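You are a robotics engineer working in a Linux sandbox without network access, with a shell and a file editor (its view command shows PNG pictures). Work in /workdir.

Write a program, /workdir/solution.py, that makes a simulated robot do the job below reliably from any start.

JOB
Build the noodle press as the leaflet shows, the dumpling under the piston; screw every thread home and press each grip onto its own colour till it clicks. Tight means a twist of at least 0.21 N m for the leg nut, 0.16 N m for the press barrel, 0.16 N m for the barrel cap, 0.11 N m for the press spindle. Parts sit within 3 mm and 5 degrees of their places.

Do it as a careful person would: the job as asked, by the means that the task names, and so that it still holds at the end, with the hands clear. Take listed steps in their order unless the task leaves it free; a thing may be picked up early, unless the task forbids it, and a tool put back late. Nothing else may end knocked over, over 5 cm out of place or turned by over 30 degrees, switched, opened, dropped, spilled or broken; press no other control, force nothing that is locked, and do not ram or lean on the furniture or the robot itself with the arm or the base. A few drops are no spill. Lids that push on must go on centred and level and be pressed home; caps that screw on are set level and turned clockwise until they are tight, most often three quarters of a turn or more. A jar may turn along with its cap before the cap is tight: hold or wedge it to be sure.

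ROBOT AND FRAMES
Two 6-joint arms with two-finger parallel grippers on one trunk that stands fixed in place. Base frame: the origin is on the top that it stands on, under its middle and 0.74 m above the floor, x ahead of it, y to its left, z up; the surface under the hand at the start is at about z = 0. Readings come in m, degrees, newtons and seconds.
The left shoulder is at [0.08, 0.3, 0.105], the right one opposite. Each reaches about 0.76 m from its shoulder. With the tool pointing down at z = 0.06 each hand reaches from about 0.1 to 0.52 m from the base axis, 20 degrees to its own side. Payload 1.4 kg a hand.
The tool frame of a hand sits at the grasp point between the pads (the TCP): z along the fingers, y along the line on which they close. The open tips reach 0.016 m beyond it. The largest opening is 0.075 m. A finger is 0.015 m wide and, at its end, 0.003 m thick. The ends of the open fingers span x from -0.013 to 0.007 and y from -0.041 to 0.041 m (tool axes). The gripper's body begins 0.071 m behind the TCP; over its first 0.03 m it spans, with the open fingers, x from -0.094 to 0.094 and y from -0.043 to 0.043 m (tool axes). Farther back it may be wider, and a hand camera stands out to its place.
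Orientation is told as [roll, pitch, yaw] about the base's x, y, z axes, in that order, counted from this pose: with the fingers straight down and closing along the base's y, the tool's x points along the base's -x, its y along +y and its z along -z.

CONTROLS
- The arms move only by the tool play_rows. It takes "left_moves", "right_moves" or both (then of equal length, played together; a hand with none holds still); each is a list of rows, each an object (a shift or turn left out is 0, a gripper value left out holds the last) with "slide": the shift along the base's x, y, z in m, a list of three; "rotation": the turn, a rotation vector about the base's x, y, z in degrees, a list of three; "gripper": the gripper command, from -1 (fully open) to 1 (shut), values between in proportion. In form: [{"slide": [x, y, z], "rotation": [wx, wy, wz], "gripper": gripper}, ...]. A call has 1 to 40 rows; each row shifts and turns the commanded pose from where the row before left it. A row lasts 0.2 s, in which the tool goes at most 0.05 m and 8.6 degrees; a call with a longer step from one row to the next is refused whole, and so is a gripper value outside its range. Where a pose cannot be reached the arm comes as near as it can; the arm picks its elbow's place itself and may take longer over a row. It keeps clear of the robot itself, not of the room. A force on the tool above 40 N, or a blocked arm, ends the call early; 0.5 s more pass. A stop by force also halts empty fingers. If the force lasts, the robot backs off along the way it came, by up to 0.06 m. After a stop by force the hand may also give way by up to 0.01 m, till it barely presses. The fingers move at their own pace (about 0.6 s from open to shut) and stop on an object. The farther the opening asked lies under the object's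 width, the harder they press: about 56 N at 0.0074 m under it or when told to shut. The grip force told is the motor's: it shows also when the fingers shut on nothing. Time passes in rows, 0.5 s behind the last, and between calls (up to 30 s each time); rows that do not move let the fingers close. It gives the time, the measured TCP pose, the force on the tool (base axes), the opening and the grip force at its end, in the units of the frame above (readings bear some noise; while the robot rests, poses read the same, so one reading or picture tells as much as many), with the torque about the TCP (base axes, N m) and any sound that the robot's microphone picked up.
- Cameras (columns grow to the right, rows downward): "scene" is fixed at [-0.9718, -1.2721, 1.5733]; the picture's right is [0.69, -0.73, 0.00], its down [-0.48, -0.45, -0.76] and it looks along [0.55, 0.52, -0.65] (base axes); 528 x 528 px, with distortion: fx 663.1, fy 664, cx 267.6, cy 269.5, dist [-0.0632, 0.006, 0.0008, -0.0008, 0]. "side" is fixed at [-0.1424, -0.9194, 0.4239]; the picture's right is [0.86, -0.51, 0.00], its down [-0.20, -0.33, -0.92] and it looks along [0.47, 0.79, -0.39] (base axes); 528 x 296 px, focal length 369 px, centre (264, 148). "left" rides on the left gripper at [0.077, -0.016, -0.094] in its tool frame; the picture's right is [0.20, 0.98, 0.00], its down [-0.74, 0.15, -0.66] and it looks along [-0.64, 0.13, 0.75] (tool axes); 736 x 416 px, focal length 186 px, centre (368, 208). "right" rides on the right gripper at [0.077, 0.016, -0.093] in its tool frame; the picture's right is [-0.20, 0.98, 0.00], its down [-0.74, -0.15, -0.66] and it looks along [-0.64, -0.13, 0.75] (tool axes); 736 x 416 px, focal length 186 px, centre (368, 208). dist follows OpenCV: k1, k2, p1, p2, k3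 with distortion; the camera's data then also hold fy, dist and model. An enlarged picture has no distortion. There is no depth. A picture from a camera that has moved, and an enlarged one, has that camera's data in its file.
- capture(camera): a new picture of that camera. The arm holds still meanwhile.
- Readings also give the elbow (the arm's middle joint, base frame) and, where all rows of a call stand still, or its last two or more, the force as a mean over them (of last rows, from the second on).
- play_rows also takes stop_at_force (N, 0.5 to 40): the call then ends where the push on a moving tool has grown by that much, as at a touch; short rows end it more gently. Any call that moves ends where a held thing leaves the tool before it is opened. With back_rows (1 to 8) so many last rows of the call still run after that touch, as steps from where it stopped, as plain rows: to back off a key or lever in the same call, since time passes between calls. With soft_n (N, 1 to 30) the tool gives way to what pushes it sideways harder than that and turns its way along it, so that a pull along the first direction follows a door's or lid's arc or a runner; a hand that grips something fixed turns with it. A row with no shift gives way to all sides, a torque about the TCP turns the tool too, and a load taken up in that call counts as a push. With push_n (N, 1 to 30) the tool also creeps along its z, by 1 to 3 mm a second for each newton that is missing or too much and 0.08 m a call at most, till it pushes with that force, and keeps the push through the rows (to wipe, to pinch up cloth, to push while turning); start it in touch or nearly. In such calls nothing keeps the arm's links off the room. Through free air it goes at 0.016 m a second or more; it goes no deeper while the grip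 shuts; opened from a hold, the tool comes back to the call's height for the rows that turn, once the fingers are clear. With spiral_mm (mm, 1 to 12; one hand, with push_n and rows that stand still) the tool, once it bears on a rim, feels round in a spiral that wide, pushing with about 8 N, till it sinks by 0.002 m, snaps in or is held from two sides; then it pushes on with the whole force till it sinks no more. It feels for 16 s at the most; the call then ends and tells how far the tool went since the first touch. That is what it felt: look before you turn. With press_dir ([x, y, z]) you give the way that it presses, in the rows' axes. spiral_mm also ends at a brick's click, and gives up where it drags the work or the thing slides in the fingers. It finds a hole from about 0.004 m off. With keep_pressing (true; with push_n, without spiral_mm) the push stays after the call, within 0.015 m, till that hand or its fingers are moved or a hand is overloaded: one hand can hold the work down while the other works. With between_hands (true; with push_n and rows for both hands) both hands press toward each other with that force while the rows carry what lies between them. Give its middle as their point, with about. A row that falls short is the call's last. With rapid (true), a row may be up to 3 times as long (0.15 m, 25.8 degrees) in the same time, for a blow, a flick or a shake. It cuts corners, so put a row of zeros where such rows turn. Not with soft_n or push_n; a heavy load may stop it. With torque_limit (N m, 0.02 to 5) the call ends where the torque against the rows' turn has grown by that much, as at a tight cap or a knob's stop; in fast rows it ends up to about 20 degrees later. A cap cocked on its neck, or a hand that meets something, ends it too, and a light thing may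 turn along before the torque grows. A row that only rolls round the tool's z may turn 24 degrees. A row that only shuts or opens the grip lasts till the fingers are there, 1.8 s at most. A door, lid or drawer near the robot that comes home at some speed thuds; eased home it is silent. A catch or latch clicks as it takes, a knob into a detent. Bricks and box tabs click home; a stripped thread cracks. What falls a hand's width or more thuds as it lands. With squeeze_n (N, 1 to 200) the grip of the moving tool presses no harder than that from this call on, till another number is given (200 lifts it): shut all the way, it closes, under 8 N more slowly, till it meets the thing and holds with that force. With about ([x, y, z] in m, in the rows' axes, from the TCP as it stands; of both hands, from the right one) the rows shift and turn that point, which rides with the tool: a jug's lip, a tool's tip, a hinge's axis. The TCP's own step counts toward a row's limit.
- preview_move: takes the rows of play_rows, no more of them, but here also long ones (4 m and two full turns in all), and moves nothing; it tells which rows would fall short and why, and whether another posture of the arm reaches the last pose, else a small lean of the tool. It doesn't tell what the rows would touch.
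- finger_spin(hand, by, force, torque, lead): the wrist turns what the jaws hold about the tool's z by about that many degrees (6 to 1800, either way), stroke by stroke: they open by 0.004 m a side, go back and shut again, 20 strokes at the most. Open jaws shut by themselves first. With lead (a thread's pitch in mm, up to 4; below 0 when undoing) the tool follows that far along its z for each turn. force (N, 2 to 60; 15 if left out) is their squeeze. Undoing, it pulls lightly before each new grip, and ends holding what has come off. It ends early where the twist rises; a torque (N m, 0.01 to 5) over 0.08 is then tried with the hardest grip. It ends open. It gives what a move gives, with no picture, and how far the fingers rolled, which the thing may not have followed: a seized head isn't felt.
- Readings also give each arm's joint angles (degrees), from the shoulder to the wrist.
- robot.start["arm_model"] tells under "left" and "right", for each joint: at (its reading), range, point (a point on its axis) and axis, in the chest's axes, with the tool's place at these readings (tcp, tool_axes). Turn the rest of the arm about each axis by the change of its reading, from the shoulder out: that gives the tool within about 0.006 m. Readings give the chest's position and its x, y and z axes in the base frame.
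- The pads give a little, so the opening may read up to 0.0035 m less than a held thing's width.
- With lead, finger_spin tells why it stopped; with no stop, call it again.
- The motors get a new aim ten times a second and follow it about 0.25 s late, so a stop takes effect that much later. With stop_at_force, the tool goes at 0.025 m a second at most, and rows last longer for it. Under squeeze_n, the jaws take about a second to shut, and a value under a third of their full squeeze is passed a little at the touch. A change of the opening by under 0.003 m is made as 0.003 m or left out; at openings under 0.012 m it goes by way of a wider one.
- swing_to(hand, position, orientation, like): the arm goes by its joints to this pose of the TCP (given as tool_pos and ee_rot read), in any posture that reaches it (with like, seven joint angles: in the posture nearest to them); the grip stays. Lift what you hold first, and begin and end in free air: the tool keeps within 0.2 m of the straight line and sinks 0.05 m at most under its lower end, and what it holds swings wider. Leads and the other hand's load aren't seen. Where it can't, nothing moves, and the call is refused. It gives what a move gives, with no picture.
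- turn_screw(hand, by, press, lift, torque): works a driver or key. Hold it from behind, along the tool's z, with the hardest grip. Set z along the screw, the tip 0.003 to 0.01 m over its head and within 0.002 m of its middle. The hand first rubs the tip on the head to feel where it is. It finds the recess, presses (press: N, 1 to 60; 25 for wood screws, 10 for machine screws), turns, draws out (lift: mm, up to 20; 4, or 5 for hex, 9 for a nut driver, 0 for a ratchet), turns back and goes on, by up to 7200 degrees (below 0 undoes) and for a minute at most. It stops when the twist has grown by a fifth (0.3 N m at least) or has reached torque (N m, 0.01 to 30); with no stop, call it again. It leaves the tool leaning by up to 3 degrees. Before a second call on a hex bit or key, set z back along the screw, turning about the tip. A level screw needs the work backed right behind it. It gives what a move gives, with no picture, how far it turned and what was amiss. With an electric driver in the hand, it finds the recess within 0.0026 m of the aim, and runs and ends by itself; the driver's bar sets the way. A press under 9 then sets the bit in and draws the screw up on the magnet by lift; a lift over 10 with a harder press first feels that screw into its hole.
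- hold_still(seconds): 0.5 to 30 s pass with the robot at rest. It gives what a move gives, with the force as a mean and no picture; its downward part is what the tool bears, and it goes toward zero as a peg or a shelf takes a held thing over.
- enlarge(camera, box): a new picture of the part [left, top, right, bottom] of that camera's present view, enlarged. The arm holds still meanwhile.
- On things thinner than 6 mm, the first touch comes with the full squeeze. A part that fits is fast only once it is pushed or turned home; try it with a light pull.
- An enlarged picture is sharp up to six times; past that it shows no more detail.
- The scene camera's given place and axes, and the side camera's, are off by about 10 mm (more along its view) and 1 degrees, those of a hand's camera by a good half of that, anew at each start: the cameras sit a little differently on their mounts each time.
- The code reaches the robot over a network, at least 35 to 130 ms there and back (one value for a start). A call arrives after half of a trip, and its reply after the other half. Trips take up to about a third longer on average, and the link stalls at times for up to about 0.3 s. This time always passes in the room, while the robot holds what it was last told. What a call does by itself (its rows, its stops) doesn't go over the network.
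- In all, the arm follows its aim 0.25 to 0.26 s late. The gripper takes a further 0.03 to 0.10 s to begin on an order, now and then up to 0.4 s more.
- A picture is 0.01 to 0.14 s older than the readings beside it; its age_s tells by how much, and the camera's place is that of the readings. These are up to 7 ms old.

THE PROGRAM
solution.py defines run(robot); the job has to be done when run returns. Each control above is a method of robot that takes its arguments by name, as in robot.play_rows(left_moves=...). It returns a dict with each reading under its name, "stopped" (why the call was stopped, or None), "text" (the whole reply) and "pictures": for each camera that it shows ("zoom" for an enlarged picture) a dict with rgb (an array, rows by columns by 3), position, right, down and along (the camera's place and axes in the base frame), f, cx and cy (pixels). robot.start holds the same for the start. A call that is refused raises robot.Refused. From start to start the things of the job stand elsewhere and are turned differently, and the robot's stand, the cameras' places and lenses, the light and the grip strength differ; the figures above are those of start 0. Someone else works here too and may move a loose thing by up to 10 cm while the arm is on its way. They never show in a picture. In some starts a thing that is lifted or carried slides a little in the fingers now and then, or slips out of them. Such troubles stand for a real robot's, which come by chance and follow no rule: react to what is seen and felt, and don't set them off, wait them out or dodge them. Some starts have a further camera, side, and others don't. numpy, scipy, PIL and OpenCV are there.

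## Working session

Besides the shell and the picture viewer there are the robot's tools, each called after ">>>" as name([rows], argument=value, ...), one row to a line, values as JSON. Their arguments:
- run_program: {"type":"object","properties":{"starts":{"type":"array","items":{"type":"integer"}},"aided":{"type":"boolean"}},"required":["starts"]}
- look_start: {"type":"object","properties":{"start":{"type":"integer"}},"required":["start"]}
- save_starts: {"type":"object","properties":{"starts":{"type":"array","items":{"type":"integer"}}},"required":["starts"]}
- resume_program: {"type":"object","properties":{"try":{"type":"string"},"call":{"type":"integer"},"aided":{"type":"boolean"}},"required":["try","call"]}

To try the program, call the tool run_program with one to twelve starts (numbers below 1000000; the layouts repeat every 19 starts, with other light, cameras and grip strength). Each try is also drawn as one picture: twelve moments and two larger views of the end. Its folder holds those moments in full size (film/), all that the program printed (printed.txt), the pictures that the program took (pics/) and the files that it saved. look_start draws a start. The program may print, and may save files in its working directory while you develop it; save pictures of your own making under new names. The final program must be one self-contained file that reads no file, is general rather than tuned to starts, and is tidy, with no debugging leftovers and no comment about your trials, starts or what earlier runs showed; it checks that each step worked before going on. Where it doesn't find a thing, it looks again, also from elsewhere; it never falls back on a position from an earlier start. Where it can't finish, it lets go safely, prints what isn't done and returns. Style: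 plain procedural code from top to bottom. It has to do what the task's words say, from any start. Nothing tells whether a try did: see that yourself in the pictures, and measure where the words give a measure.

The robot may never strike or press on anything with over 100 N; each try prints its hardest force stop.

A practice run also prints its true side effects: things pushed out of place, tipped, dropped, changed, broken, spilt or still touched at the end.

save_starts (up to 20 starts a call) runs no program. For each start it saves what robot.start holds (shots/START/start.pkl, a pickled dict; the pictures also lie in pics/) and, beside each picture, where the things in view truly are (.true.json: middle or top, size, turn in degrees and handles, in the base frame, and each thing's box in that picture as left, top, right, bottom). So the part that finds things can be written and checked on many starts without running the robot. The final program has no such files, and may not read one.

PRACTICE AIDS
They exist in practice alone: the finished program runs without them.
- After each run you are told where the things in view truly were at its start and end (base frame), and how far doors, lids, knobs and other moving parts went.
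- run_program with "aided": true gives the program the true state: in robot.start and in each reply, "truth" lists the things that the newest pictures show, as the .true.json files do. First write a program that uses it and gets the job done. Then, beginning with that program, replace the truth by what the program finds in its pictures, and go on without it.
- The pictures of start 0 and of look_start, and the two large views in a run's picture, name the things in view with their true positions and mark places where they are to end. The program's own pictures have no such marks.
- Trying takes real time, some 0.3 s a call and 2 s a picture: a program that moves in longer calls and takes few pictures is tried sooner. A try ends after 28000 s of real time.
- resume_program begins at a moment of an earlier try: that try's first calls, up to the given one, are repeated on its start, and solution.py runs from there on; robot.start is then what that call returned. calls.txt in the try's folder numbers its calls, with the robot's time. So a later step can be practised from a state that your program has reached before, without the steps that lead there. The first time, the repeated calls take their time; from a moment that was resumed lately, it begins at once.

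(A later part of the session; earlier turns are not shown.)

View /workdir/pics/a.png

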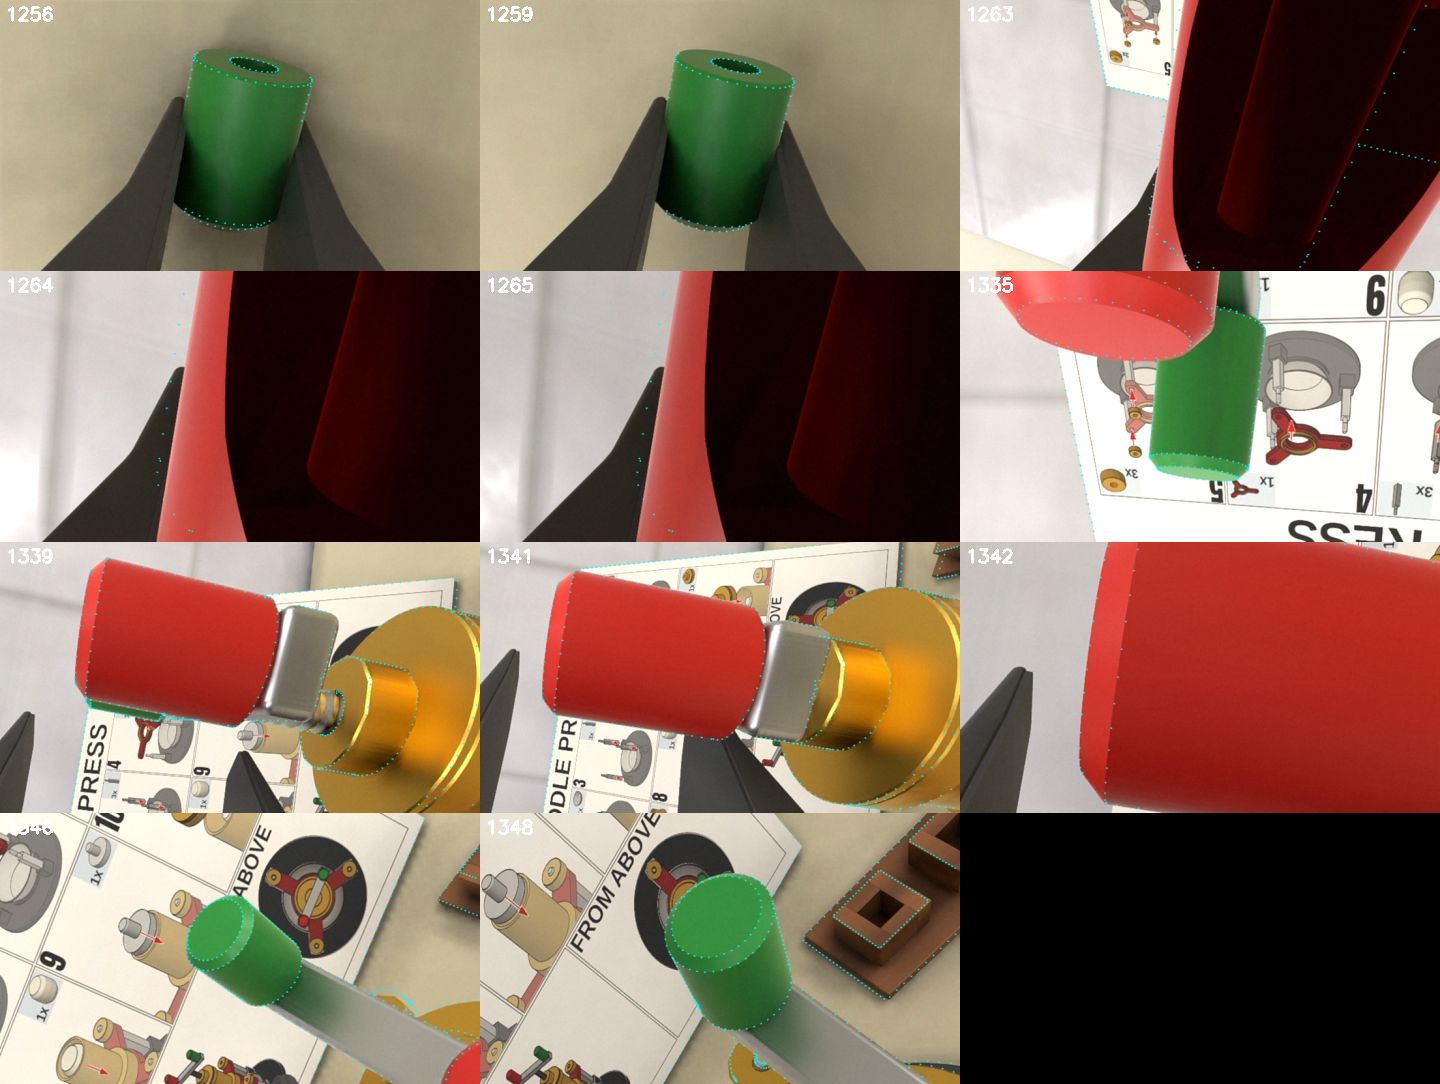

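```bash
cd /workdir; cat src/p7_handling.py
```

```text
# ---------------------------------------------------------------- taking and setting down

OPENING = 14 * MM
SEEN = 0.45
BULK = hand_balls(0.02)[::2]
GRASPS = {  # pads' place (x, y) and heights on the part, width, directions, side tilt, dislike
    "dish": [((0, 48.5), (19,), 4, (0,), -33, 0)],
    "leg": [((0, 0), (52, 60), 14, (0,), 0, 0)],
    "plate": [((0, 0), (18.5, 21), 62, range(0, 120, 15), 0, 0), ((0, 52), (9, 11), 26, (90, 270), 0, 1)],
    "nut": [((0, 0), (10.5, 12), 27, (0,), 0, 0)],
    "die": [((0, 0), (15, 17), 54, (0,), 0, 0)],
    "barrel": [((0, 0), (36, 48, 62), 55, (0,), 0, 0)],
    "dumpling": [((0, 0), (22, 31), 42, (0,), 0, -0.3)],
    "piston": [((0, 0), (25, 27), 16, (0,), 0, 0)],
    "cap": [((0, 0), (22, 24), 31, (0,), 0, 0), ((0, 0), (10,), 62, (0,), 0, 0.3)],
    "spindle": [((0, 0), (56,), 16, (0, 180), 0, 0)],
}
GIRTHS = {  # the heights and widths at which a part that is tipped over can be held from any side
    "leg": ((52, 14), (62, 14), (34, 14), (12, 14), (86, 8)), "nut": ((9, 27), (6, 27)), "die": ((7.5, 54),),
    "barrel": ((48, 55), (64, 55), (32, 55)), "dumpling": ((18, 42),), "piston": ((5, 48), (22, 16)),
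    "cap": ((6.5, 62), (20, 31)), "spindle": ((28, 12), (14, 12), (42, 12)),
    "red grip": ((17, 20.6), (10, 20.6)), "green grip": ((17, 20.6), (10, 20.6))}
LENGTHS = {"nut": 14, "red grip": 28, "green grip": 28}


def grasps_of(entries):
    """The tool's poses in the part's frame, the widths between the pads, and how little each is liked."""
    tools, widths, dislikes = [], [], []
    tilts = np.arange(-30, 70, 7.5)
    for place, heights, width, yaws, side_tilt, dislike in entries:
        for rank, height in enumerate(heights):
            for yaw in yaws:
                tools.append(pose(np.array([*place, height]) * MM) @ spin(2, yaw * DEG) @ spin(0, side_tilt * DEG)
                             @ spin(1, -tilts * DEG) @ DOWNWARD @ pose(-PAD))
                widths.append(np.full(len(tilts), width * MM))
                dislikes.append(dislike + 0.3 * rank + np.abs(tilts) / 60)
    return np.concatenate(tools), np.concatenate(widths), np.concatenate(dislikes)


def grasps_all_round(name):
    """The same for a part that is tipped over."""
    tools, widths, dislikes = [], [], []
    tilts = np.arange(-180, 180, 7.5)
    for shy in (0, 2.5, 5):
        hand = raised(shy * MM) @ DOWNWARD @ pose(-PAD)
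        for rank, (height, width) in enumerate(GIRTHS[kind_of(name)]):
            for yaw in (90, 270) if name == "spindle" else (0,):
                tools.append(raised(height * MM) @ spin(2, yaw * DEG) @ spin(1, -tilts * DEG) @ hand)
                widths.append(np.full(len(tilts), width * MM))
                dislikes.append(0.2 * rank + shy / 8 + np.abs(tilts - 60) / 120)
        if kind_of(name) in LENGTHS:
            tools.append(raised(LENGTHS[kind_of(name)] / 2 * MM) @ spin(0, np.array([90, -90]) * DEG) @ hand)
            widths.append(np.full(2, LENGTHS[kind_of(name)] * MM))
            dislikes.append(np.full(2, 0.6 + shy / 8))
    return np.concatenate(tools), np.concatenate(widths), np.concatenate(dislikes)


def likenesses(name):
    """The turns that leave a part as it was."""
    turns = spin(2, np.arange(0, 360, 360 / (SHAPES[kind_of(name)]["repeats"] or 24)) * DEG)
    return np.concatenate([turns, turns @ raised(36 * MM) @ DOWNWARD]) if name == "dumpling" else turns


def height_over_table(tools, balls):
    return (tools[..., 2, :3] @ balls[:, :3].T + tools[..., 2, 3:] - balls[:, 3]).min(axis=-1)


def strain(side, tools):
    """How awkward tool poses are for an arm; infinite where it can't take them."""
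    joints = joints_for(side, tools, roughly=True)
    room, reach = joint_room(joints), length(tools[..., :2, 3] - ROOT[side][:2])
    cost = np.exp(-np.maximum(room, 0) / (8 * DEG)) + 0.25 * joints[..., 5] ** 2 + 0.8 * joints[..., 4] ** 2
    cost += (np.maximum(joints[..., 2] - 52 * DEG, 0) / (20 * DEG)) ** 2 + (np.maximum(reach - 0.35, 0) / 0.12) ** 2
    return np.where((room > 1.5 * DEG) & (height_over_table(tools, BULK) > -3 * MM), cost, np.inf)


def drawn_back(tools, distance):
    return tools @ raised(-distance)


def back_off_distance(name, grasp):
    """How far the open hand has to go back along its fingers to be clear of the part."""
    return np.clip(0.028 - apply(inverse(grasp), parts[name]["corners"])[:, 2].min(), 0.035, 0.07)


def path_cost(side, tools):
    """The strain of the worst of the poses along the first axis."""
    return strain(side, tools).max(axis=0)


def open_gap(width):
    return np.clip(width + OPENING, 24 * MM, WIDEST)


def release_gap(name, width):
    """The barrel leaves the fingers little room to open."""
    return min(width + (4.5 if name in ("dumpling", "piston") else 11) * MM, WIDEST)


def lift_of(name):
    return 0.04 if belief["parent"][name] else 0.025


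def pick_poses(name, tools):
    return np.array([tools, drawn_back(tools, 0.025), drawn_back(tools, 0.05), raised(lift_of(name)) @ tools])


def place_poses(tools, frames, rise, sweep):
    """The tool where it sets a part down, as it then draws back or turns the part, and where it came from."""
    after = [frames @ spin(2, -share * sweep) @ inverse(frames) @ tools if sweep else drawn_back(tools, 0.04 * share)
             for share in (0.5, 1)]
    return np.array([tools, *after, raised(rise) @ tools])


def crowding(side, paths, gap, skip=()):
    """What each path (the poses along the first axis) costs for lack of room; infinite where the arm would touch."""
    room = clearance(side, joints_for(side, paths), gap, skip=[OTHER[side], *skip])
    return np.where(room.min(axis=0) > 0.7 * MM, np.exp(-room.min(axis=0) / (1.5 * MM)) + np.exp(-room[-1] / (8 * MM)), np.inf)


def plan_move(name, goals, rise, sweep=0.0, sides=SIDES):
    """The cheapest arm and grasp, as a tool pose in the part's frame, that takes the part to one of the goals."""
    upright = lean(where(name) @ likenesses(name)).min() < 25 * DEG and lean(goals).min() < 25 * DEG
    all_round = kind_of(name) in GIRTHS and not (upright and kind_of(name) in GRASPS)
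    grasps, widths, dislikes = grasps_all_round(name) if all_round else grasps_of(GRASPS[kind_of(name)])
    dislikes += rig["unrest"] * chance.random(len(dislikes))
    turned_grasps = likenesses(name)[None] @ grasps[:, None]
    picks = pick_poses(name, where(name) @ turned_grasps)
    places = place_poses(goals[None] @ grasps[:, None], goals[None], rise, sweep)
    best = {"cost": np.inf}
    for side in sides:
        pick_costs, place_costs = 0.5 * path_cost(side, picks), path_cost(side, places)
        pick_costs += rig["unrest"] * (chance.random(pick_costs.shape[1]) + chance.random())
        bounds = pick_costs.min(axis=1) + place_costs.min(axis=1) + dislikes
        for number in np.argsort(bounds):
            if not bounds[number] < best["cost"] - 0.3:
                break
            gap, ways = open_gap(widths[number]), np.argsort(place_costs[number])[:12]
            pick_costs[number] += crowding(side, picks[:3, number], gap)
            if pick_costs[number].min() == np.inf:
                continue
            cramped = crowding(side, places[:, number, ways], release_gap(name, widths[number]), [name])
            place_cost = (place_costs[number, ways] + cramped).min()
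            costs = pick_costs[number] + place_cost + dislikes[number]
            for way in np.argsort(costs):
                if costs[way] < best["cost"] and permitted(side, picks[2::-1, number, way], gap + 4 * MM):
                    best = {"side": side, "grasp": turned_grasps[number, way], "width": widths[number], "gap": gap,
                            "cost": costs[way], "placing": place_cost + dislikes[number]}
    return best if best["cost"] < np.inf else None


def crooked_grasps(side, name, straight, gap):
    """Bends these grasps a little, round by round, to find room for the hand; tells the best with what they are worth."""
    limits = np.array([5 * MM, 0, 2 * MM, 28 * DEG, 4 * DEG, 28 * DEG])
    skews = chance.uniform(-1, 1, (len(straight), 6))
    for _ in range(3):
        grasps = straight @ pose(PAD) @ nudge(skews * limits) @ pose(-PAD)
        paths = pick_poses(name, where(name) @ grasps)[:3]
        kept = np.flatnonzero(path_cost(side, paths) < np.inf)[:800]
        if not len(kept):
            return
        room = clearance(side, joints_for(side, paths[:, kept]), gap, skip=[OTHER[side]]).min(axis=0)
        worth = np.minimum(room / MM, 2.5) - 0.7 * length(skews[kept]) ** 2
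        yield worth.max(), grasps[kept[worth.argmax()]]
        chosen = np.repeat(kept[np.argsort(-worth)[:20]], 20)
        straight, skews = straight[chosen], np.clip(skews[chosen] + 0.25 * chance.normal(size=(len(chosen), 6)), -1, 1)


def plan_rescue(name):
    """Any grasp at all that gets hold of an awkwardly lying part."""
    grasps, widths, _ = grasps_all_round(name) if kind_of(name) in GIRTHS else grasps_of(GRASPS[kind_of(name)])
    plans = []
    for side in SIDES:
        for width in np.unique(widths):
            straight = chance.choice(likenesses(name), 12000) @ chance.choice(grasps[widths == width], 12000)
            gap = min(width + chance.uniform(6, 12) * MM, WIDEST)
            plans += [{"side": side, "grasp": grasp, "width": width, "gap": gap, "cost": chance.random() * rig["unrest"] - worth,
                       "crooked": True} for worth, grasp in crooked_grasps(side, name, straight, gap) if worth > -4]
    for plan in sorted(plans, key=lambda one: one["cost"]):
        if permitted(plan["side"], pick_poses(name, where(name) @ plan["grasp"])[2::-1], plan["gap"] + 4 * MM):
            return plan
    raise Trouble("no grasp was found")


def settle(side, tool, near=0.5 * MM):
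    """Brings the tool to a true pose close by, making up for the joints' friction."""
    for _ in range(3):
        miss = twist_of(inverse(where(side)) @ tool)
        if length(miss[:3]) < near and length(miss[3:]) < near / 0.08:
            return
        play(side, joints_for(side, tool), 0.5)


def inspect(side, *names, around=None):
    """Fits the named parts, and others that show, in a close-up; tells how well the named ones matched."""
    picture = close_up(side, np.vstack([corners_of(name) for name in names]) if around is None else around, 1.5)
    matches = track_all(picture, dict.fromkeys(names)) if picture else {}
    return [matches.get(name) or 0.0 for name in names]


def fresh_view(first, name):
    """Takes the first arm's camera, or else the other's, to a fresh view of the part; tells which, if any."""
    points = apply(where(name), np.vstack(parts[name]["edges"])[::3, :3])
    steep = (68, 90) if belief["parent"][name] == "barrel" and name != "cap" else (25, 85)
    nearest = 0.11 + max(rig["floor"] - middle_of(name)[2], 0)
    for side, farthest in ((first, nearest + 0.11), (first, nearest + 0.2), (OTHER[first], nearest + 0.2)):
        park(OTHER[side])
        choices = np.vstack([viewpoints(side, middle_of(name), (nearest, farthest), steep) for _ in range(2)])
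        choices = choices[np.argsort(length(choices - arms[side]["joints"]))[:50]]
        eyes = (true_chain(side, choices)[:, 6] @ belief["value"][side + " camera"])[:, :3, 3]
        shown = np.array([np.mean(~hidden_by_parts(eye, points)) for eye in eyes])
        for index in np.argsort(-shown / (1 + 0.15 * length(choices - arms[side]["joints"])))[:3]:
            if travel(side, choices[index]):
                return side
    return None


def look_from_elsewhere(side, name):
    """Tells how well the part matches in a fresh view."""
    side = fresh_view(side, name)
    return inspect(side, belief["parent"][name] or name, name, around=corners_of(name))[1] if side else 0.0


def confirm(side, name):
    """Makes sure that a part which the hand has let go of shows where it is believed to be."""
    if inspect(side, belief["parent"][name] or name, name, around=corners_of(name))[1] > SEEN:
        return
    withdraw(side)
    for slack in (1, 3):
        doubt(name, slack * spread(1, 1, 1.5, 2))
        if look_from_elsewhere(side, name) > SEEN:
            return
    lose(name)
    raise Trouble("it is not where it was put")


def wrong_way_round(side, name):
    """Whether a close-up shows that the part lies the other way round; the belief then follows."""
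    picture = close_up(side, corners_of(name), 1.9) if name != "dumpling" else None
    if picture is None:
        return False
    scores = []
    for _ in range(2):
        result = fit_loosely(name, picture, spread(2.5, 2.5, 2, 2)) or {"match": 0, "extent": 0}
        edges = result["extent"] * max(result["match"] - 0.35, 0)
        scores.append(pin_colours(picture, where(name)) if name == "spindle" else edges)
        turn_round(name)
    if scores[1] < (scores[0] + 0.35 if name == "spindle" else 1.07 * scores[0] + 1):
        return False
    turn_round(name)
    loosen(name, spread(2.5, 2.5, 2, 2))
    track(name, picture)
    return True


def grip_part(side, name, plan):
    """Shuts the hand on the part; on the dumpling so lightly that it keeps no dent."""
    squeeze, squash, slack = (4.5, 6, 6) if name == "dumpling" else (200, 1.5, 4)
    set_gap(side, 0, squeeze_n=squeeze)
    if name == "dumpling":
        order("hold_still", seconds=0.5)
    if abs(arms[side]["gap"] - plan["width"] + squash * MM) > slack * MM:
        doubt(name, spread(3, 1, 1, 3))
        raise Trouble("the fingers did not close on it")
    doubt(name, np.array([0.5 * MM, 2 * MM, 0.5 * MM, 1.5 * DEG, 1 * DEG, 2 * DEG]), plan["grasp"] @ pose(PAD))
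    rig["last rest"][name] = belief["parent"][name], belief["value"][name]
    attach(name, side)
    gap = arms[side]["gap"]
    arms[side].update({"held width": plan["width"], "least gap": max(0.35 * plan["width"], min(gap - 4.5 * MM, 0.75 * gap))})


def note_squared(side, name, grasp):
    """Takes in that the pads have centred the part between them, and have squared it up if its sides are flat."""
    flat = (0.25 if kind_of(name) == "leg" else 1.5) * DEG
    if name not in ("dish", "dumpling"):
        constrain(name, side, inverse(grasp), np.array([0.1, 0.3 * MM, 0.1, flat, 1, flat]), grasp @ pose(PAD))


def play_in_hand(name):
    """By how many mm a part may slide along itself in the hand and still look much the same."""
    return 2.5 if kind_of(name) == "leg" else 0.25


def check_held(side, name, match):
    """Makes sure that the part shows in the hand, if need be where it has slid or swung to."""
    for _ in range(2):
        if match > SEEN - 0.1:
            return
        loosen(name, np.array([8 * MM, 1 * MM, 8 * MM, 2 * DEG, 25 * DEG, 2 * DEG]))
        match = inspect(side, name)[0]
    if match < SEEN:
        raise Trouble("it does not show in the hand")


def approach(name, plan):
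    """Brings the open hand before the part and makes sure that the part is still there."""
    side, grasp = plan["side"], plan["grasp"]
    back = back_off_distance(name, grasp)
    park(OTHER[side])
    set_gap(side, plan["gap"], squeeze_n=200)
    while back > 0.02 and strain(side, drawn_back(where(name) @ grasp, back)) == np.inf:
        back -= 0.005
    if not travel(side, joints_for(side, drawn_back(where(name) @ grasp, back))):
        raise Trouble("the way to it is blocked")
    look_round(side, LOOSE_PARTS)
    if name in parts and inspect(side, name)[0] < 0.4:
        lose(name)
    if name not in parts or length(miss_of(side, drawn_back(where(name) @ grasp, back))[:3]) > 0.02:
        raise Trouble("it is no longer where it was")
    if (name in rig["last seen"] or "grip" in name) and wrong_way_round(side, name):
        raise Trouble("it lies the other way round")
    path = pick_poses(name, where(name) @ grasp)[2::-1]
    if clearance(side, joints_for(side, path), plan["gap"], skip=[name, OTHER[side]]).min() < (-5 if "crooked" in plan else -1.5) * MM:
        raise Trouble("something is in the hand's way")
    if not permitted(side, path, plan["gap"]):
        raise Trouble("the hand would come too near the robot's body")
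    settle(side, drawn_back(where(name) @ grasp, back), 1.5 * MM)


def take(name, plan):
    """Picks the part up as planned."""
    side, grasp, lift = plan["side"], plan["grasp"], lift_of(name)
    approach(name, plan)
    if slide_to(side, drawn_back(where(name) @ grasp, 0.008), 0.4) or length(arms[side]["force"]) > 18:
        raise Trouble("the hand met something")
    inspect(side, name)
    slide_to(side, where(name) @ grasp, 0.2)
    settle(side, where(name) @ grasp, 0.8 * MM)
    grip_part(side, name, plan)
    inspect(side, name)
    lifted = raised(lift) @ where(side)
    upward = "crooked" not in plan and permitted(side, lifted[None], arms[side]["gap"])
    slide_to(side, lifted if upward else raised(3 * MM) @ drawn_back(where(side), 0.045), 0.3)
    if "crooked" in plan:
        loosen(name, spread(2, 2, 10, 10))
    else:
        doubt(name, spread(0.3, play_in_hand(name), 0.7, 0.7))
        note_squared(side, name, grasp)
    check_held(side, name, inspect(side, name)[0])


def reachable_goals(side, name, goals, rise, sweep=0.0):
    """The numbers of the goals to which the held part can be taken, the handiest first."""
    places = place_poses(tool_for(name, goals), goals, rise, sweep)
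    costs = path_cost(side, places) + rig["unrest"] * chance.random(len(goals))
    ways = np.argsort(costs)[:24]
    room = clearance(side, joints_for(side, places[:, ways]), arms[side]["gap"] + 0.006).min(axis=0)
    costs = np.where(room > -1.5 * MM, costs[ways] + np.exp(-room.clip(-0.01) / (1.5 * MM)), np.inf)
    return ways[np.argsort(costs)[:np.isfinite(costs).sum()]]


def hover(side, name, goals, rise, sweep=0.0):
    """Carries the held part to that height over the best of the goals and tells which."""
    for way in reachable_goals(side, name, goals, rise, sweep)[:3]:
        if travel(side, joints_for(side, raised(rise) @ tool_for(name, goals[way]))):
            doubt(name, spread(0.2, play_in_hand(name), 0.5, 0.5))
            return way
    raise Trouble("its place can't be reached with this grasp")


def tool_for(name, frame):
    """The tool's pose that puts the held part at this one."""
    return frame @ inverse(belief["value"][name])


def miss_of(name, frame):
    """What the part lacks of being at this pose, along and about the pose's axes."""
    return twist_of(inverse(frame) @ where(name))


def let_go(side, name, holder):
    """Opens the hand; the part stays with the holder, or on the table."""
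    attach(name, holder)
    set_gap(side, release_gap(name, arms[side]["held width"]))


def draw_back(side, back=0.04):
    """Takes the hand back along its fingers, and on till it has room."""
    while back > 0.005 and strain(side, drawn_back(where(side), back)) == np.inf:
        back -= 0.005
    slide_to(side, drawn_back(where(side), back), 0.5)
    get_clear(side)


def lower(side, name, frame):
    """Lowers the held part till it is at that pose or sits on something, or till the camera is about to."""
    for _ in range(12):
        above = (where(name) - frame)[2, 3]
        step = min(above + 1.2 * MM, 4.5 * MM)
        if height_over_table(where(side), CAMERA_BALLS) < step - 2 * MM:
            return
        slide_to(side, raised(-step) @ where(side), 0.1, touch=True)
        if above < 3.3 * MM or above - (where(name) - frame)[2, 3] < 0.3 * step:
            return


def withdraw(side):
    """Takes a hand away from whatever it is near."""
    if held_by(side):
        for _ in range(4):
            if room_at(side, arms[side]["joints"][None])[0] < 4 * MM:
                slide_to(side, raised(0.015) @ where(side), 0.3)
        get_clear(side)
    elif room_at(side, arms[side]["joints"][None])[0] < 0.7 * TRAVEL_ROOM or arms[side]["grip"] > 2:
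        set_gap(side, min(arms[side]["gap"] + 0.012, WIDEST))
        draw_back(side)


def free_places(name, sides):
    """Bare places on the table for the part, those that are handiest for these arms first."""
    cells = np.stack(np.meshgrid(np.arange(0.06, 0.44, 0.02), np.arange(-0.6, 0.6, 0.02), 0), axis=-1).reshape(-1, 3)
    room = np.min([distance_to(model, apply(inverse(where(other)), cells + 0.005 * UP))
                   for other, model in parts.items() if other != name], axis=0)
    room = np.minimum(room, length(cells - where("base")[:3, 3]) - 0.125) - parts[name]["radius"]
    on_mat = (length(cells[:, None] - rig["mat"]) < parts[name]["radius"] + 0.012).sum(axis=1) > 2
    reaches = np.array([length((cells - ROOT[side])[:, :2]) for side in sides])
    costs = np.square(np.maximum(reaches - 0.26, 0.2 - reaches).clip(0) / 0.12).sum(axis=0) + 2 * np.exp(-room / 0.025)
    costs += chance.uniform(0, 0.3, len(cells))
    usable = np.flatnonzero((room > 0.015) & ~on_mat)
    return cells[usable[np.argsort(costs[usable])]]


def come_to_rest(name, frame):
    """The pose in which a part comes to lie that is let go on the table at this one."""
    rests = spin(0, np.array(TIPS[kind_of(name)]) * DEG)[:, None] @ likenesses(name)
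    top = max(rests[..., 2, :3].reshape(-1, 3) @ frame[:3, :3].T, key=lambda direction: direction[2])
    rocked = Rotation.align_vectors(UP, top)[0].as_matrix() @ frame[:3, :3]
    return pose(apply(frame, parts[name]["middle"]) * [1, 1, 0]) @ on_table(name, pose(axes=rocked))


def set_down(side, name, frames):
    """Sets the held part down on the table at the best of these poses."""
    frame = frames[hover(side, name, frames, 0.02)]
    inspect(side, name)
    slide_to(side, tool_for(name, raised(5 * MM) @ frame), 0.3)
    lower(side, name, frame)
    let_go(side, name, None)
    draw_back(side)
    believe(name, come_to_rest(name, where(name)), FIXED)
    loosen(name, spread(2.5, 0.3, 0.3, 3))
    confirm(side, name)


def put_aside(side, name):
    """Sets the held part down on a bare place: in a way that it can rest if the hand allows that, else as it is held."""
    places = pose(free_places(name, [side])[:24:4])[:, None]
    rests = np.concatenate([frame @ likenesses(name) for _, frame in resting_poses(name, True)])
    as_held = spin(2, np.arange(0, 360, 15) * DEG) @ on_table(name, pose(axes=where(name)[:3, :3]))
    for poses, height in ((rests, 0), (rests, 6), (as_held, 0), (as_held, 6), (rests, 20), (as_held, 20), (as_held, 50)):
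        frames = (raised(height * MM) @ places @ poses).reshape(-1, 4, 4)
        if len(reachable_goals(side, name, frames, 0.02)):
            break
    set_down(side, name, frames)
```

```bash
cd /workdir; cat src/pa_job.py
```

```text
# ---------------------------------------------------------------- the job

STEPS = (  # the leaflet's order: each part, what it goes on, and its seat's height there in mm
    ("dish", "base", 14), ("leg 1", "base", 14), ("leg 2", "base", 14), ("leg 3", "base", 14), ("plate", "base", 84.4),
    ("nut 1", "leg 1", 80.4), ("nut 2", "leg 2", 80.4), ("nut 3", "leg 3", 80.4), ("die", "plate", 10),
    ("barrel", "plate", 10), ("dumpling", "barrel", 3), ("piston", "barrel", 39), ("cap", "barrel", 68),
    ("spindle", "cap", 6), ("red grip", "spindle", 61.3), ("green grip", "spindle", 61.3))
PINCH_GAP = 0.06
PINCHED = 0.0364
TOPPLING = 0.052  # the cap can't rest on its side: to be turned over it is let go aslant, this high over the table
HANDY = 1.7
ATTEMPTS = 12


def seats_of(name, height):
    """The poses in its holder's frame at which the part is in place."""
    if "grip" in name:
        return pose([PIN_X[name.split()[0]] * MM, 0, height * MM]) @ likenesses(name)
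    if "leg" not in name:
        return raised(height * MM) @ likenesses("nut" if name in ("spindle", "dumpling") else name)
    sockets = spin(2, LEG_ANGLES) @ pose([0.08, 0, height * MM])
    taken = [belief["value"][other][:2, 3] for other in rig["done"] if "leg" in other]
    return np.concatenate([socket @ likenesses(name) for socket in sockets
                           if all(length(socket[:2, 3] - place) > 0.03 for place in taken)])


def seat_under(name, holder, seats):
    """The seat on which the part sits, or in whose thread; None if it is elsewhere."""
    offsets = inverse(where(holder) @ seats) @ where(name)
    best = np.argmin(length(offsets[:, :3, 3]) + 0.01 * np.abs(heading(offsets)))
    centred = length(offsets[best, :2, 3]) < (4 if name in ("dish", "dumpling") else 2.5) * MM
    highest = ENTRIES[kind_of(name)][0] + (2.5 if name == "spindle" else 0.5) if kind_of(name) in THREADS else 10 if "grip" in name else 2.5
    entered = offsets[best, 2, 3] < highest * MM
    return seats[best] if centred and entered and lean(offsets[best]) < 5 * DEG else None


def goals_of(name, holder, seats):
    """Where the hand has to take the part, from how far above it comes, and how far it then has to turn it."""
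    mouth, release = ENTRIES[kind_of(name)][:2]
    sweep = {"nut": 30, "barrel": 60, "cap": 60, "spindle": 30}.get(kind_of(name), 0) * DEG
    return where(holder) @ seats @ raised(release * MM), (mouth - release + 12) * MM, sweep


def plan_from(name, frame, goals):
    """The plan to take the part to the goals, if it lay at this pose."""
    value, parent = belief["value"][name], belief["parent"][name]
    belief["value"][name], belief["parent"][name] = frame, None
    plan = plan_move(name, *goals)
    belief["value"][name], belief["parent"][name] = value, parent
    return plan


def nearest_arm(point):
    return "left" if point[1] > 0 else "right"


def handy_rests(name, goals, limit):
    """Poses on the table, each with those that look the same, from which the part can be taken handily to the goals."""
    places = free_places(name, [nearest_arm(middle_of(name)), nearest_arm(where("base")[:3, 3])])
    fallen = lean(where(name) @ likenesses(name)).min() > 25 * DEG
    tips = [tip for tip in TIPS[kind_of(name)] if tip == 0 or fallen and tip * DEG < max(100 * DEG, lean(where(name)) + 0.3)]
    tips = tips or TIPS[kind_of(name)]
    for number, place in enumerate(places[:80:2]):
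        rests = [frame for tip, frame in resting_poses(name, True) if tip == tips[number % len(tips)]]
        rest = rests[chance.integers(len(rests))]
        onward = plan_from(name, pose(place) @ rest, goals)
        if onward and onward["placing"] < min(limit, HANDY + 0.1 * number) and onward["cost"] < 2 * HANDY + 0.1 * number:
            leans = (0, -9, 9) if lean(rest) > 45 * DEG and name != "spindle" else (0,)
            frames = [pose(place) @ on_table(name, pose(axes=rest[:3, :3]) @ spin(0, one * DEG)) for one in leans]
            if name == "cap" and lean(where(name)) > 120 * DEG > lean(rest):
                frames = pose(place + TOPPLING * UP) @ spin(2, np.arange(0, 360, 30) * DEG) @ on_table(name, spin(0, 57 * DEG))
            yield np.concatenate([frame @ likenesses(name) for frame in frames])


def plan_shift(name, goals, limit, depth=2):
    """A plan, with its poses, to set the part down where it can be taken on to the goals, if need be by more shifts."""
    plans, beyond_reach = [], []
    for _, frames in zip(range(10), handy_rests(name, goals, limit)):
        plan = plan_move(name, frames, 0.02)
        if plan and plan["cost"] < 2 * HANDY:
            return plan, frames
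        plans += [(plan, frames)] if plan else []
        beyond_reach.append(frames)
    if depth and beyond_reach and not plans:
        return plan_shift(name, (np.concatenate(beyond_reach[:3]), 0.02), np.inf, depth - 1)
    return min(plans, key=lambda one: one[0]["cost"], default=(None, None))


def bring(name, holder, seats):
    """Gets the part into a hand and over one of its seats; tells the arm and that seat."""
    plan = plan_move(name, *goals_of(name, holder, seats))
    for shifts in range(4):
        if plan and plan["cost"] + plan["placing"] < (3 + shifts) * HANDY and plan["placing"] < (1 + shifts / 2) * HANDY:
            break
        shift, frames = plan_shift(name, goals_of(name, holder, seats), plan["placing"] - 0.7 if plan else np.inf)
        if shift:
            take(name, shift)
            set_down(shift["side"], name, frames)
        elif plan:
            break
        elif look_from_elsewhere(nearest_arm(middle_of(name)), name) < SEEN:
            lose(name)
            raise Trouble("it is no longer where it was")
        else:
            rescue = plan_rescue(name)
            take(name, rescue)
            put_aside(rescue["side"], name)
        plan = plan_move(name, *goals_of(name, holder, seats))
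    if plan is None:
        raise Trouble("no grasp was found")
    take(name, plan)
    if name == "dumpling" and lean(belief["value"][name]) < np.pi / 2:
        turn_round(name)
    for _ in range(3):
        in_hand = belief["value"][name]
        seat = seats[hover(plan["side"], name, *goals_of(name, holder, seats))]
        look_at_fit(plan["side"], name, holder, seat)
        if length(twist_of(inverse(in_hand) @ belief["value"][name])[3:]) < 8 * DEG:
            break
    return plan["side"], seat


def plan_pinch(name):
    """The arm and the grasp with which a level hand has one finger over a grip and the other under the bar."""
    ways = spin(2, np.arange(0, 360, 7.5) * DEG)[:, None] @ spin(0, np.array([90, -90]) * DEG)
    grasps = (raised(10 * MM) @ ways @ pose(-PAD / 2)).reshape(-1, 4, 4)
    paths = pick_poses(name, where(name) @ grasps)[:3]
    costs = np.array([path_cost(side, paths) + crowding(side, paths, PINCH_GAP) for side in SIDES])
    costs += rig["unrest"] * chance.random(costs.shape)
    for arm, way in zip(*np.unravel_index(np.argsort(costs, axis=None)[:20], costs.shape)):
        if costs[arm, way] < np.inf and permitted(SIDES[arm], paths[::-1, way], PINCH_GAP):
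            return SIDES[arm], grasps[way]
    raise Trouble("the hand can't get at it")


def press_home(name):
    """Squeezes a grip down its pin till it clicks, and with that hold makes sure that the spindle is still tight."""
    side, grasp = plan_pinch(name)
    park(OTHER[side])
    set_gap(side, PINCH_GAP, squeeze_n=200)
    if not travel(side, joints_for(side, drawn_back(where(name) @ grasp, 0.05))):
        raise Trouble("the way to it is blocked")
    for back in (0.03, 0.0):
        if min(inspect(side, "spindle", name)) < SEEN - 0.1:
            confirm(side, name)
            raise Trouble("it does not show well")
        slide_to(side, drawn_back(where(name) @ grasp, back), 0.3)
        settle(side, drawn_back(where(name) @ grasp, back), 1 * MM + back / 30)
    set_gap(side, 0)
    if abs(arms[side]["gap"] - PINCHED) < 3 * MM:
        tighten(side, "spindle", 8 * NIP, 0.33)
    set_gap(side, PINCH_GAP)
    doubt(name, spread(0.1, 3, 0.5, 0))
    draw_back(side)
    confirm(side, name)
    if not rig["clicked"]:
        raise Trouble("it did not click")


def put_in(name, holder, seats):
    """Takes the part as far into its place as the hand can, and lets go; tells the arm."""
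    rig["clicked"] = False
    side, seat = bring(name, holder, seats)
    if "grip" in name and wrong_way_round(side, holder):
        raise Trouble("the pins stand the other way round")
    if not enter(side, name, holder, seat):
        raise Trouble("it did not go in")
    if name == "dumpling":
        settle(side, tool_for(name, where(holder) @ seat @ raised(ENTRIES[name][1] * MM)))
    let_go(side, name, holder)
    doubt("base", spread(0.4, 0, 0, 0.2))
    fall = miss_of(name, where(holder) @ seat)[2] / MM - ENTRIES[kind_of(name)][1]
    doubt(name, spread(3, max(1.5, 0.7 * fall), 2, 2))
    note_coaxial(name, holder, seat)
    if name == "dumpling":
        believe(name, seat, spread(2, 0.5, 0.5, 1), holder)
    if kind_of(name) not in THREADS:
        draw_back(side)
    confirm(side, name)
    return side


def find(name, holder, seats):
    """Looks for a part that is not where it was: where it may have dropped back or in, then all over the table."""
    last = rig["last seen"].get(name, where("base"))[:3, 3]
    seat = seats[np.argmin(length((where(holder) @ seats)[:, :3, 3] - last))]
    guesses = [(holder, seat @ raised(ENTRIES[kind_of(name)][1] * MM * (kind_of(name) in THREADS)))]
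    rig["floor"] = 0.1
    for parent, frame in guesses + [rig["last rest"][name]] if name in rig["last rest"] else ():
        if name not in parts and length(((where(parent) @ frame)[:3, 3] - last)[:2]) < 0.04:
            add_part(name, frame, spread(2, 1, 1.5, 3), parent)
            if look_from_elsewhere(nearest_arm(last), name) < SEEN + 0.15:
                del parts[name]
    if name in parts:
        return
    reach, views = 0.1 + 0.12 * rig["unrest"], round(2 + 5 * rig["unrest"])
    if not explore([name], last * [1, 1, 0], reach, views, fallen=True) and not comb(name, last * [1, 1, 0], 3):
        raise Trouble("it was not found")
    side = fresh_view(nearest_arm(middle_of(name)), name)
    match = inspect(side, name)[0] if side else 1.0
    if (inspect(side, name)[0] if side and wrong_way_round(side, name) else match) < SEEN + 0.1:
        del parts[name]
        raise Trouble("what was taken for it is something else")


def recover():
    """Frees both hands after a step that went wrong."""
    for side in SIDES:
        withdraw(side)
        for name in held_by(side):
            put_aside(side, name)


def install(name, holder, height):
    """Does one step of the leaflet, trying again after any trouble; tells whether it is done."""
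    for attempt in range(ATTEMPTS):
        rig["unrest"] = 0.4 * attempt
        try:
            if attempt:
                recover()
            if "base" not in parts:
                rig["floor"] = 0.1
                find_base()
            seats, side = seats_of(name, height), nearest_arm(middle_of("base"))
            if name not in parts:
                find(name, holder, seats)
            elif attempt and belief["parent"][name] == holder:
                doubt("base", spread(1.5, 0, 0, 0.7))
                doubt(name, spread(1, 1, 1, 2))
                look_from_elsewhere(side, name)
            rig["floor"] = 0.0
            if seat_under(name, holder, seats) is None:
                side = put_in(name, holder, seats)
            seat = seat_under(name, holder, seats)
            if seat is None:
                raise Trouble("it does not sit in its place")
            if kind_of(name) in THREADS:
                screw_home(side, name, holder, seat)
            if "grip" in name:
                press_home(name)
            rig["done"].append(name)
            return True
        except Exception as trouble:
            print(f"{name}: {trouble}")
    return False


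def leave():
    """Sets down what is still held and takes both hands away from the press."""
    for _ in range(3):
        try:
            recover()
            if all([park(side) for side in SIDES]):
                return
        except Exception as trouble:
            print(f"leaving: {trouble}")


def get_ready():
    """Takes stock, anew after any trouble; tells whether that worked."""
    for attempt in range(4):
        try:
            if attempt:
                recover()
            take_stock()
            return True
        except Exception as trouble:
            print(f"looking round: {trouble}")
    return False


def run(robot):
    wake(robot)
    for step in STEPS if get_ready() else ():
        if not install(*step) and "grip" not in step[0]:
            break
    leave()
    missing = [name for name, _, _ in STEPS if name not in rig["done"]]
    print("Not done: " + ", ".join(missing) if missing else "The press is built.")
```

```bash
cd /workdir; cat src/p5_motion.py
```

```text
# ---------------------------------------------------------------- moving

TRAVEL_ROOM = 0.018
FRICTION = np.array([0.05, 0.15, 0.15, 0.6, 0.38, 0.55]) * DEG
rig = {}


class Trouble(Exception):
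    """A step did not go as planned."""


def read_tool(reply, side):
    axes = Rotation.from_euler("xyz", reply[side + "_ee_rot"], degrees=True).as_matrix()
    return pose(reply[side + "_tool_pos"] - ROOT[side], axes) @ DOWNWARD


def note_reading(reply):
    for side in SIDES:
        arms[side]["gap"] = reply[side + "_finger_gap"]
        arms[side]["grip"] = reply[side + "_finger_force"]
        arms[side]["force"] = np.array(reply[side + "_wrist_force"])
        arms[side]["torque"] = np.array(reply[side + "_ft_torque"])
        note_joints(side, solve_chain(read_tool(reply, side)))


def start_afresh(side):
    """At the start and after a stop, the motors are told to stay where they are."""
    arm = arms[side]
    arm.update({"told": arm["joints"], "aim": arm["joints"], "way": 0.0})


def order(control, **arguments):
    """Calls one of the robot's controls, and notices when a part has left a hand."""
    try:
        reply = getattr(rig["robot"], control)(**arguments)
    except rig["robot"].Refused as refusal:
        raise Trouble(str(refusal)) from None
    for sound in re.findall("snap|click|pop", str(reply.get("heard"))):
        rig["clicked"] = sound != "pop"
    if "left_tool_pos" in reply:
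        note_reading(reply)
        reply["stopped"] = reply["stopped"] or ("out of reach" if "out of reach" in reply["text"] else None)
        for side in SIDES:
            stopped = reply["stopped"] if side + "_moves" in arguments else None
            if stopped:
                start_afresh(side)
            for name in held_by(side):
                if arms[side]["gap"] < arms[side]["least gap"] or "left the tool" in str(stopped):
                    lose(name)
                    raise Trouble("it slipped out of the hand")
    return reply


def lose(name):
    """Forgets a part, but for where it was last."""
    rig["last seen"][name] = where(name)
    if belief["parent"][name] not in SIDES:
        rig["last rest"][name] = belief["parent"][name], belief["value"][name]
    del parts[name]


def held_by(side):
    return [name for name in parts if belief["parent"][name] == side]


def rows_along(tools):
    return [{"slide": (last[:3, 3] - first[:3, 3]).tolist(),
             "rotation": (turn_vector(last[:3, :3] @ first[:3, :3].T) / DEG).tolist()} for first, last in zip(tools, tools[1:])]


def tell_motors(side, joints, touch=False):
    """The poses, from the last one told, that take the joints through these readings in spite of their friction.

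    A miss of the last aim, the more so after a long way through free air, shows where the command truly stands.
    """
    arm = arms[side]
    gain, limit = 1 - 0.65 * np.exp(-arm["way"] / (25 * DEG)), 0.1 * DEG * (arm["way"] > 0) + 0.03 * arm["way"]
    told = arm["told"] - np.clip(gain * (arm["aim"] - arm["joints"]), -limit, limit)
    steps, leads = np.diff(np.vstack([arm["joints"], joints]), axis=0), [np.zeros(6)]
    for step in steps:
        leads.append(np.clip(leads[-1] + step / (0.12 * DEG), -1, 1))
    commands = np.vstack([told, joints + FRICTION * leads[1:]])
    arm.update({"told": commands[-1], "aim": joints[-1], "way": 0.0 if touch else length(steps).sum()})
    return chain(commands)[:, 6]


def rows_through(tools, pace):
    """Rows along a fine path of poses, at that share of the full speed, easing in and out."""
    steps = twist_of(inverse(tools[:-1]) @ tools[1:])
    efforts = np.r_[0, np.cumsum(np.maximum(length(steps[:, :3]) / 0.048, length(steps[:, 3:]) / (8.3 * DEG)) + 1e-9)]
    count = int(np.ceil(efforts[-1] / pace + (1 if efforts[-1] > 0.6 * pace else 0)))
    shares = np.r_[0.5, np.ones(count - 2), 0.5] if count > 1 else np.ones(1)
    marks = np.interp(np.cumsum(shares) / shares.sum() * efforts[-1], efforts, np.arange(len(tools)))
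    indices = np.minimum(marks.astype(int), len(steps) - 1)
    return rows_along([tools[0], *tools[indices] @ nudge((marks - indices)[:, None] * steps[indices])])


def grip_row(gap):
    return {"gripper": float(np.clip(1 - 2 * gap / WIDEST, -1, 1))}


def play(side, joints, pace=1.0, gap=None, touch=False, **options):
    """Sets the fingers' gap, if given, and sends the arm through these joint readings; tells why it was stopped."""
    if np.isnan(joints).any():
        return "out of reach"
    rows = rows_through(tell_motors(side, np.atleast_2d(joints), touch), pace) + [{"slide": [0, 0, 0]}]
    rows = rows if gap is None else [grip_row(gap)] + rows
    for first in range(0, len(rows), 40):
        stopped = order("play_rows", **{side + "_moves": rows[first:first + 40]}, rapid=bool(pace > 1), **options)["stopped"]
        if stopped and re.search("force|blocked", stopped):
            raise Trouble("the hand met something")
        if stopped:
            return stopped
    return None


def slide_to(side, tool, pace=0.5, **options):
    """Takes the tool straight to a true pose."""
    return play(side, joints_for(side, between(where(side), tool, np.linspace(0, 1, 13)[1:])), pace, **options)


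def set_gap(side, gap, **options):
    return order("play_rows", **{side + "_moves": [grip_row(gap)]}, **options)


def room_from_robot(side, joints, balls):
    """How far balls in the tool's frame are from the arms' feet and from their own arm, as the robot reckons it."""
    frames, across = chain(joints), np.r_[ROOT[OTHER[side]] - ROOT[side], 0]
    hand, room = moved_balls(frames[:, 6], balls), np.full(len(joints), 1.0)
    fixed = np.vstack([FOOT_BALLS, FOOT_BALLS + across, ARM_BALLS[0] + across])
    body = np.concatenate([np.broadcast_to(fixed, (len(joints), *fixed.shape)), moved_balls(frames[:, 0], ARM_BALLS[0]),
                           moved_balls(frames[:, 1], ARM_BALLS[1][:3])], axis=1)
    for ball in np.moveaxis(body, 1, 0):
        near = length(ball[:, :3] - apply(frames[:, 6], (0, 0, -0.07))) < 0.24
        gaps = length(hand[near, :, :3] - ball[near, None, :3]) - hand[near, :, 3] - ball[near, 3:]
        room[near] = np.minimum(room[near], gaps.min(axis=1))
    return np.maximum(room - 4 * MM, room / 3)


def clearance(side, joints, gap, load=None, skip=()):
    """The least distance between the arm, with a load of balls in its tool's frame, and all but the skipped parts or arm."""
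    reachable = joint_room(joints) > 0
    result = np.full(reachable.shape, -1.0)
    if not reachable.any():
        return result
    balls = arm_balls(side, joints[reachable], gap, links=(3, 2, 1))
    hand = hand_balls(gap)
    if load is not None:
        balls = np.concatenate([moved_balls(true_chain(side, joints[reachable])[:, 6], load), balls], axis=1)
    centres, radii = balls[..., :3], balls[..., 3]
    wall = where("leaflet")[0, 3] + 0.19 if "leaflet" in parts else 0.45 + 0.55 * centres[..., 2]
    gaps = np.minimum(centres[..., 2] - rig["floor"], wall - centres[..., 0])
    for name, model in parts.items():
        if name not in skip and belief["parent"][name] != side:
            frame = where(name)
            near = length(centres - apply(frame, model["middle"])) < model["radius"] + radii + 0.035
            if near.any():
                gaps[near] = np.minimum(gaps[near], distance_to(model, apply(inverse(frame), centres[near])))
    other = arm_balls(OTHER[side], arms[OTHER[side]]["joints"], arms[OTHER[side]]["gap"])
    other = other[(other[:, 3] > 0.004) & (OTHER[side] not in skip)]
    for ball in other[(length(other[:, None, :3] - centres[:, ::8].reshape(-1, 3)) < 0.2).any(axis=1)]:
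        gaps = np.minimum(gaps, length(centres - ball[:3]) - ball[3] - 0.02)
    own = room_from_robot(side, joints[reachable], hand if load is None else np.vstack([hand, load]))
    result[reachable] = np.minimum(np.minimum((gaps - radii).min(axis=1), own), 0.035)
    return result


def near_the_robot(tools):
    return length(tools[:, None, :2, 3] - [ROOT["left"][:2], ROOT["right"][:2], (0, 0)]).min() < 0.21


def refused_rows(side, joints):
    """The steps between these joint readings at which the robot, which keeps clear of itself, would fall short."""
    if not near_the_robot(true_chain(side, joints)[:, 6]):
        return []
    text = order("preview_move", **{side + "_moves": rows_along(chain(joints)[:, 6])})["text"]
    refused = re.search(r"fall short: row ([\d, ]+)", text)
    return [int(row) for row in re.findall(r"\d+", refused.group(1))] if refused else []


def load_balls(name, in_hand):
    samples = np.vstack(parts[name]["edges"])[::8, :3]
    points = apply(in_hand, np.vstack([parts[name]["corners"][::2], samples]))
    return np.c_[points, np.zeros(len(points))]


def load_of(side):
    return load_balls(held_by(side)[0], belief["value"][held_by(side)[0]]) if held_by(side) else None


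def joint_line(first, last):
    return np.linspace(first, last, 2 + int(length((last - first) * [1, 1, 1, 0.6, 0.6, 0.4]) / 0.025))


def room_at(side, joints):
    """The clearance of the arm with its present grip and load."""
    return clearance(side, np.clip(joints, JOINT_LOW + 1e-3, JOINT_HIGH - 1e-3), arms[side]["gap"], load_of(side))


def way_out(side, joints):
    """Joint readings close by, with more room, that the arm can go to straight from these."""
    for _ in range(3):
        room = room_at(side, joints[None])[0]
        if room > 0.7 * TRAVEL_ROOM:
            return
        twists = chance.normal(size=(200, 6)) * [0.012, 0.008, 0.012, 0.15, 0.15, 0.05] + [0, 0, -0.022, 0, 0, 0]
        ends = joints_for(side, true_chain(side, joints)[6] @ nudge(twists))
        ends = ends[joint_room(ends) > DEG]
        rooms = room_at(side, np.linspace(joints, ends, 7)[1:])
        worth = np.where(rooms.min(axis=0) > min(room, 3 * MM) - MM, rooms[-1] + 2 * rooms.min(axis=0), -1)
        if not len(ends) or worth.max() == -1:
            return
        joints = ends[worth.argmax()]
        yield joints


def get_clear(side):
    for joints in way_out(side, arms[side]["joints"]):
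        play(side, joint_line(arms[side]["joints"], joints)[1:], 0.5)


def free_ways(side, start, goal, detours=120):
    """Ways to the goal that touch nothing known, as their corners in joint readings, the shortest first."""
    ends = np.array([start, goal])
    slack = room_at(side, ends) - MM

    def free(first, last):
        joints = joint_line(first, last)
        needed = np.minimum(TRAVEL_ROOM, (slack + 0.03 * length(joints[:, None] - ends)).min(axis=1))
        return all((room_at(side, joints[some]) >= needed[some]).all() for some in (slice(None, None, 5), slice(None)))

    if free(start, goal):
        yield [start, goal]
    vias = chance.normal(size=(4 * detours, 6)) * [0.25, 0.35, 0.35, 0.4, 0.3, 0.3] + [0, -0.3, -0.1, 0, 0, 0]
    vias = vias * chance.uniform(0.2, 1.5, (len(vias), 1)) + start + (goal - start) * chance.uniform(-0.1, 1.1, (len(vias), 1))
    vias = vias[(joint_room(vias) > 4 * DEG) & (room_at(side, vias) > TRAVEL_ROOM + 0.005)]
    from_start, to_goal = [], []
    for via in vias[np.argsort(length(vias - start) + length(vias - goal))][:detours]:
        leaves, arrives = free(start, via), free(via, goal)
        if leaves and arrives:
            yield [start, via, goal]
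        pairs = [(via, late) for late in to_goal[-3:] if leaves] + [(early, via) for early in from_start[-3:] if arrives]
        yield from ([start, early, late, goal] for early, late in pairs if not (leaves and arrives) and free(early, late))
        from_start += [via] * leaves
        to_goal += [via] * arrives


def ways_to(side, goal):
    """The straight way if it is free, then ways that first leave and last enter any narrow place."""
    start = arms[side]["joints"]
    yield from free_ways(side, start, goal, 0)
    for _ in range(2):
        out, into = [start, *way_out(side, start)], [goal, *way_out(side, goal)]
        for _, corners in zip(range(12), free_ways(side, out[-1], into[-1])):
            yield out[:-1] + corners + into[-2::-1]


def steps_along(corners):
    """A way in as many steps as a preview takes."""
    count = min(12, 36 // (len(corners) - 1))
    return np.vstack([corners[0], *(np.linspace(*leg, 1 + count)[1:] for leg in zip(corners, corners[1:]))])


def permitted(side, tools, gap):
    """Whether the robot would let the hand go to these poses."""
    if not near_the_robot(tools):
        return True
    if abs(arms[side]["gap"] - gap) > 2 * MM and not held_by(side):
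        set_gap(side, gap, squeeze_n=200)
    park(OTHER[side])
    goals = joints_for(side, tools)
    steps = steps_along(next(ways_to(side, goals[0]), [arms[side]["joints"], goals[0]]))
    return max(refused_rows(side, np.vstack([steps, goals[1:]])), default=0) < len(steps) - 1


def travel(side, goal):
    """Takes the arm around all known things to these joint readings; tells whether it arrived."""
    for corners in ways_to(side, goal) if joint_room(goal) > 0 else ():
        if not refused_rows(side, steps_along(corners)):
            legs = zip(corners, corners[1:])
            stopped = any(play(side, joint_line(*leg)[1:], 0.75 if held_by(side) else 1.0) for leg in legs)
            return not stopped and length(arms[side]["joints"] - goal) < 6 * DEG
    return False


def come_to(side, tool):
    """Travels to a true pose in a narrow place, the last of the way slowly; tells whether it arrived."""
    goal = joints_for(side, tool)
    way = [goal, *way_out(side, goal)] if joint_room(goal) > 0 else [goal]
    return travel(side, way.pop()) and not any(
        play(side, joint_line(arms[side]["joints"], joints)[1:], 0.4) for joints in way[::-1])
```

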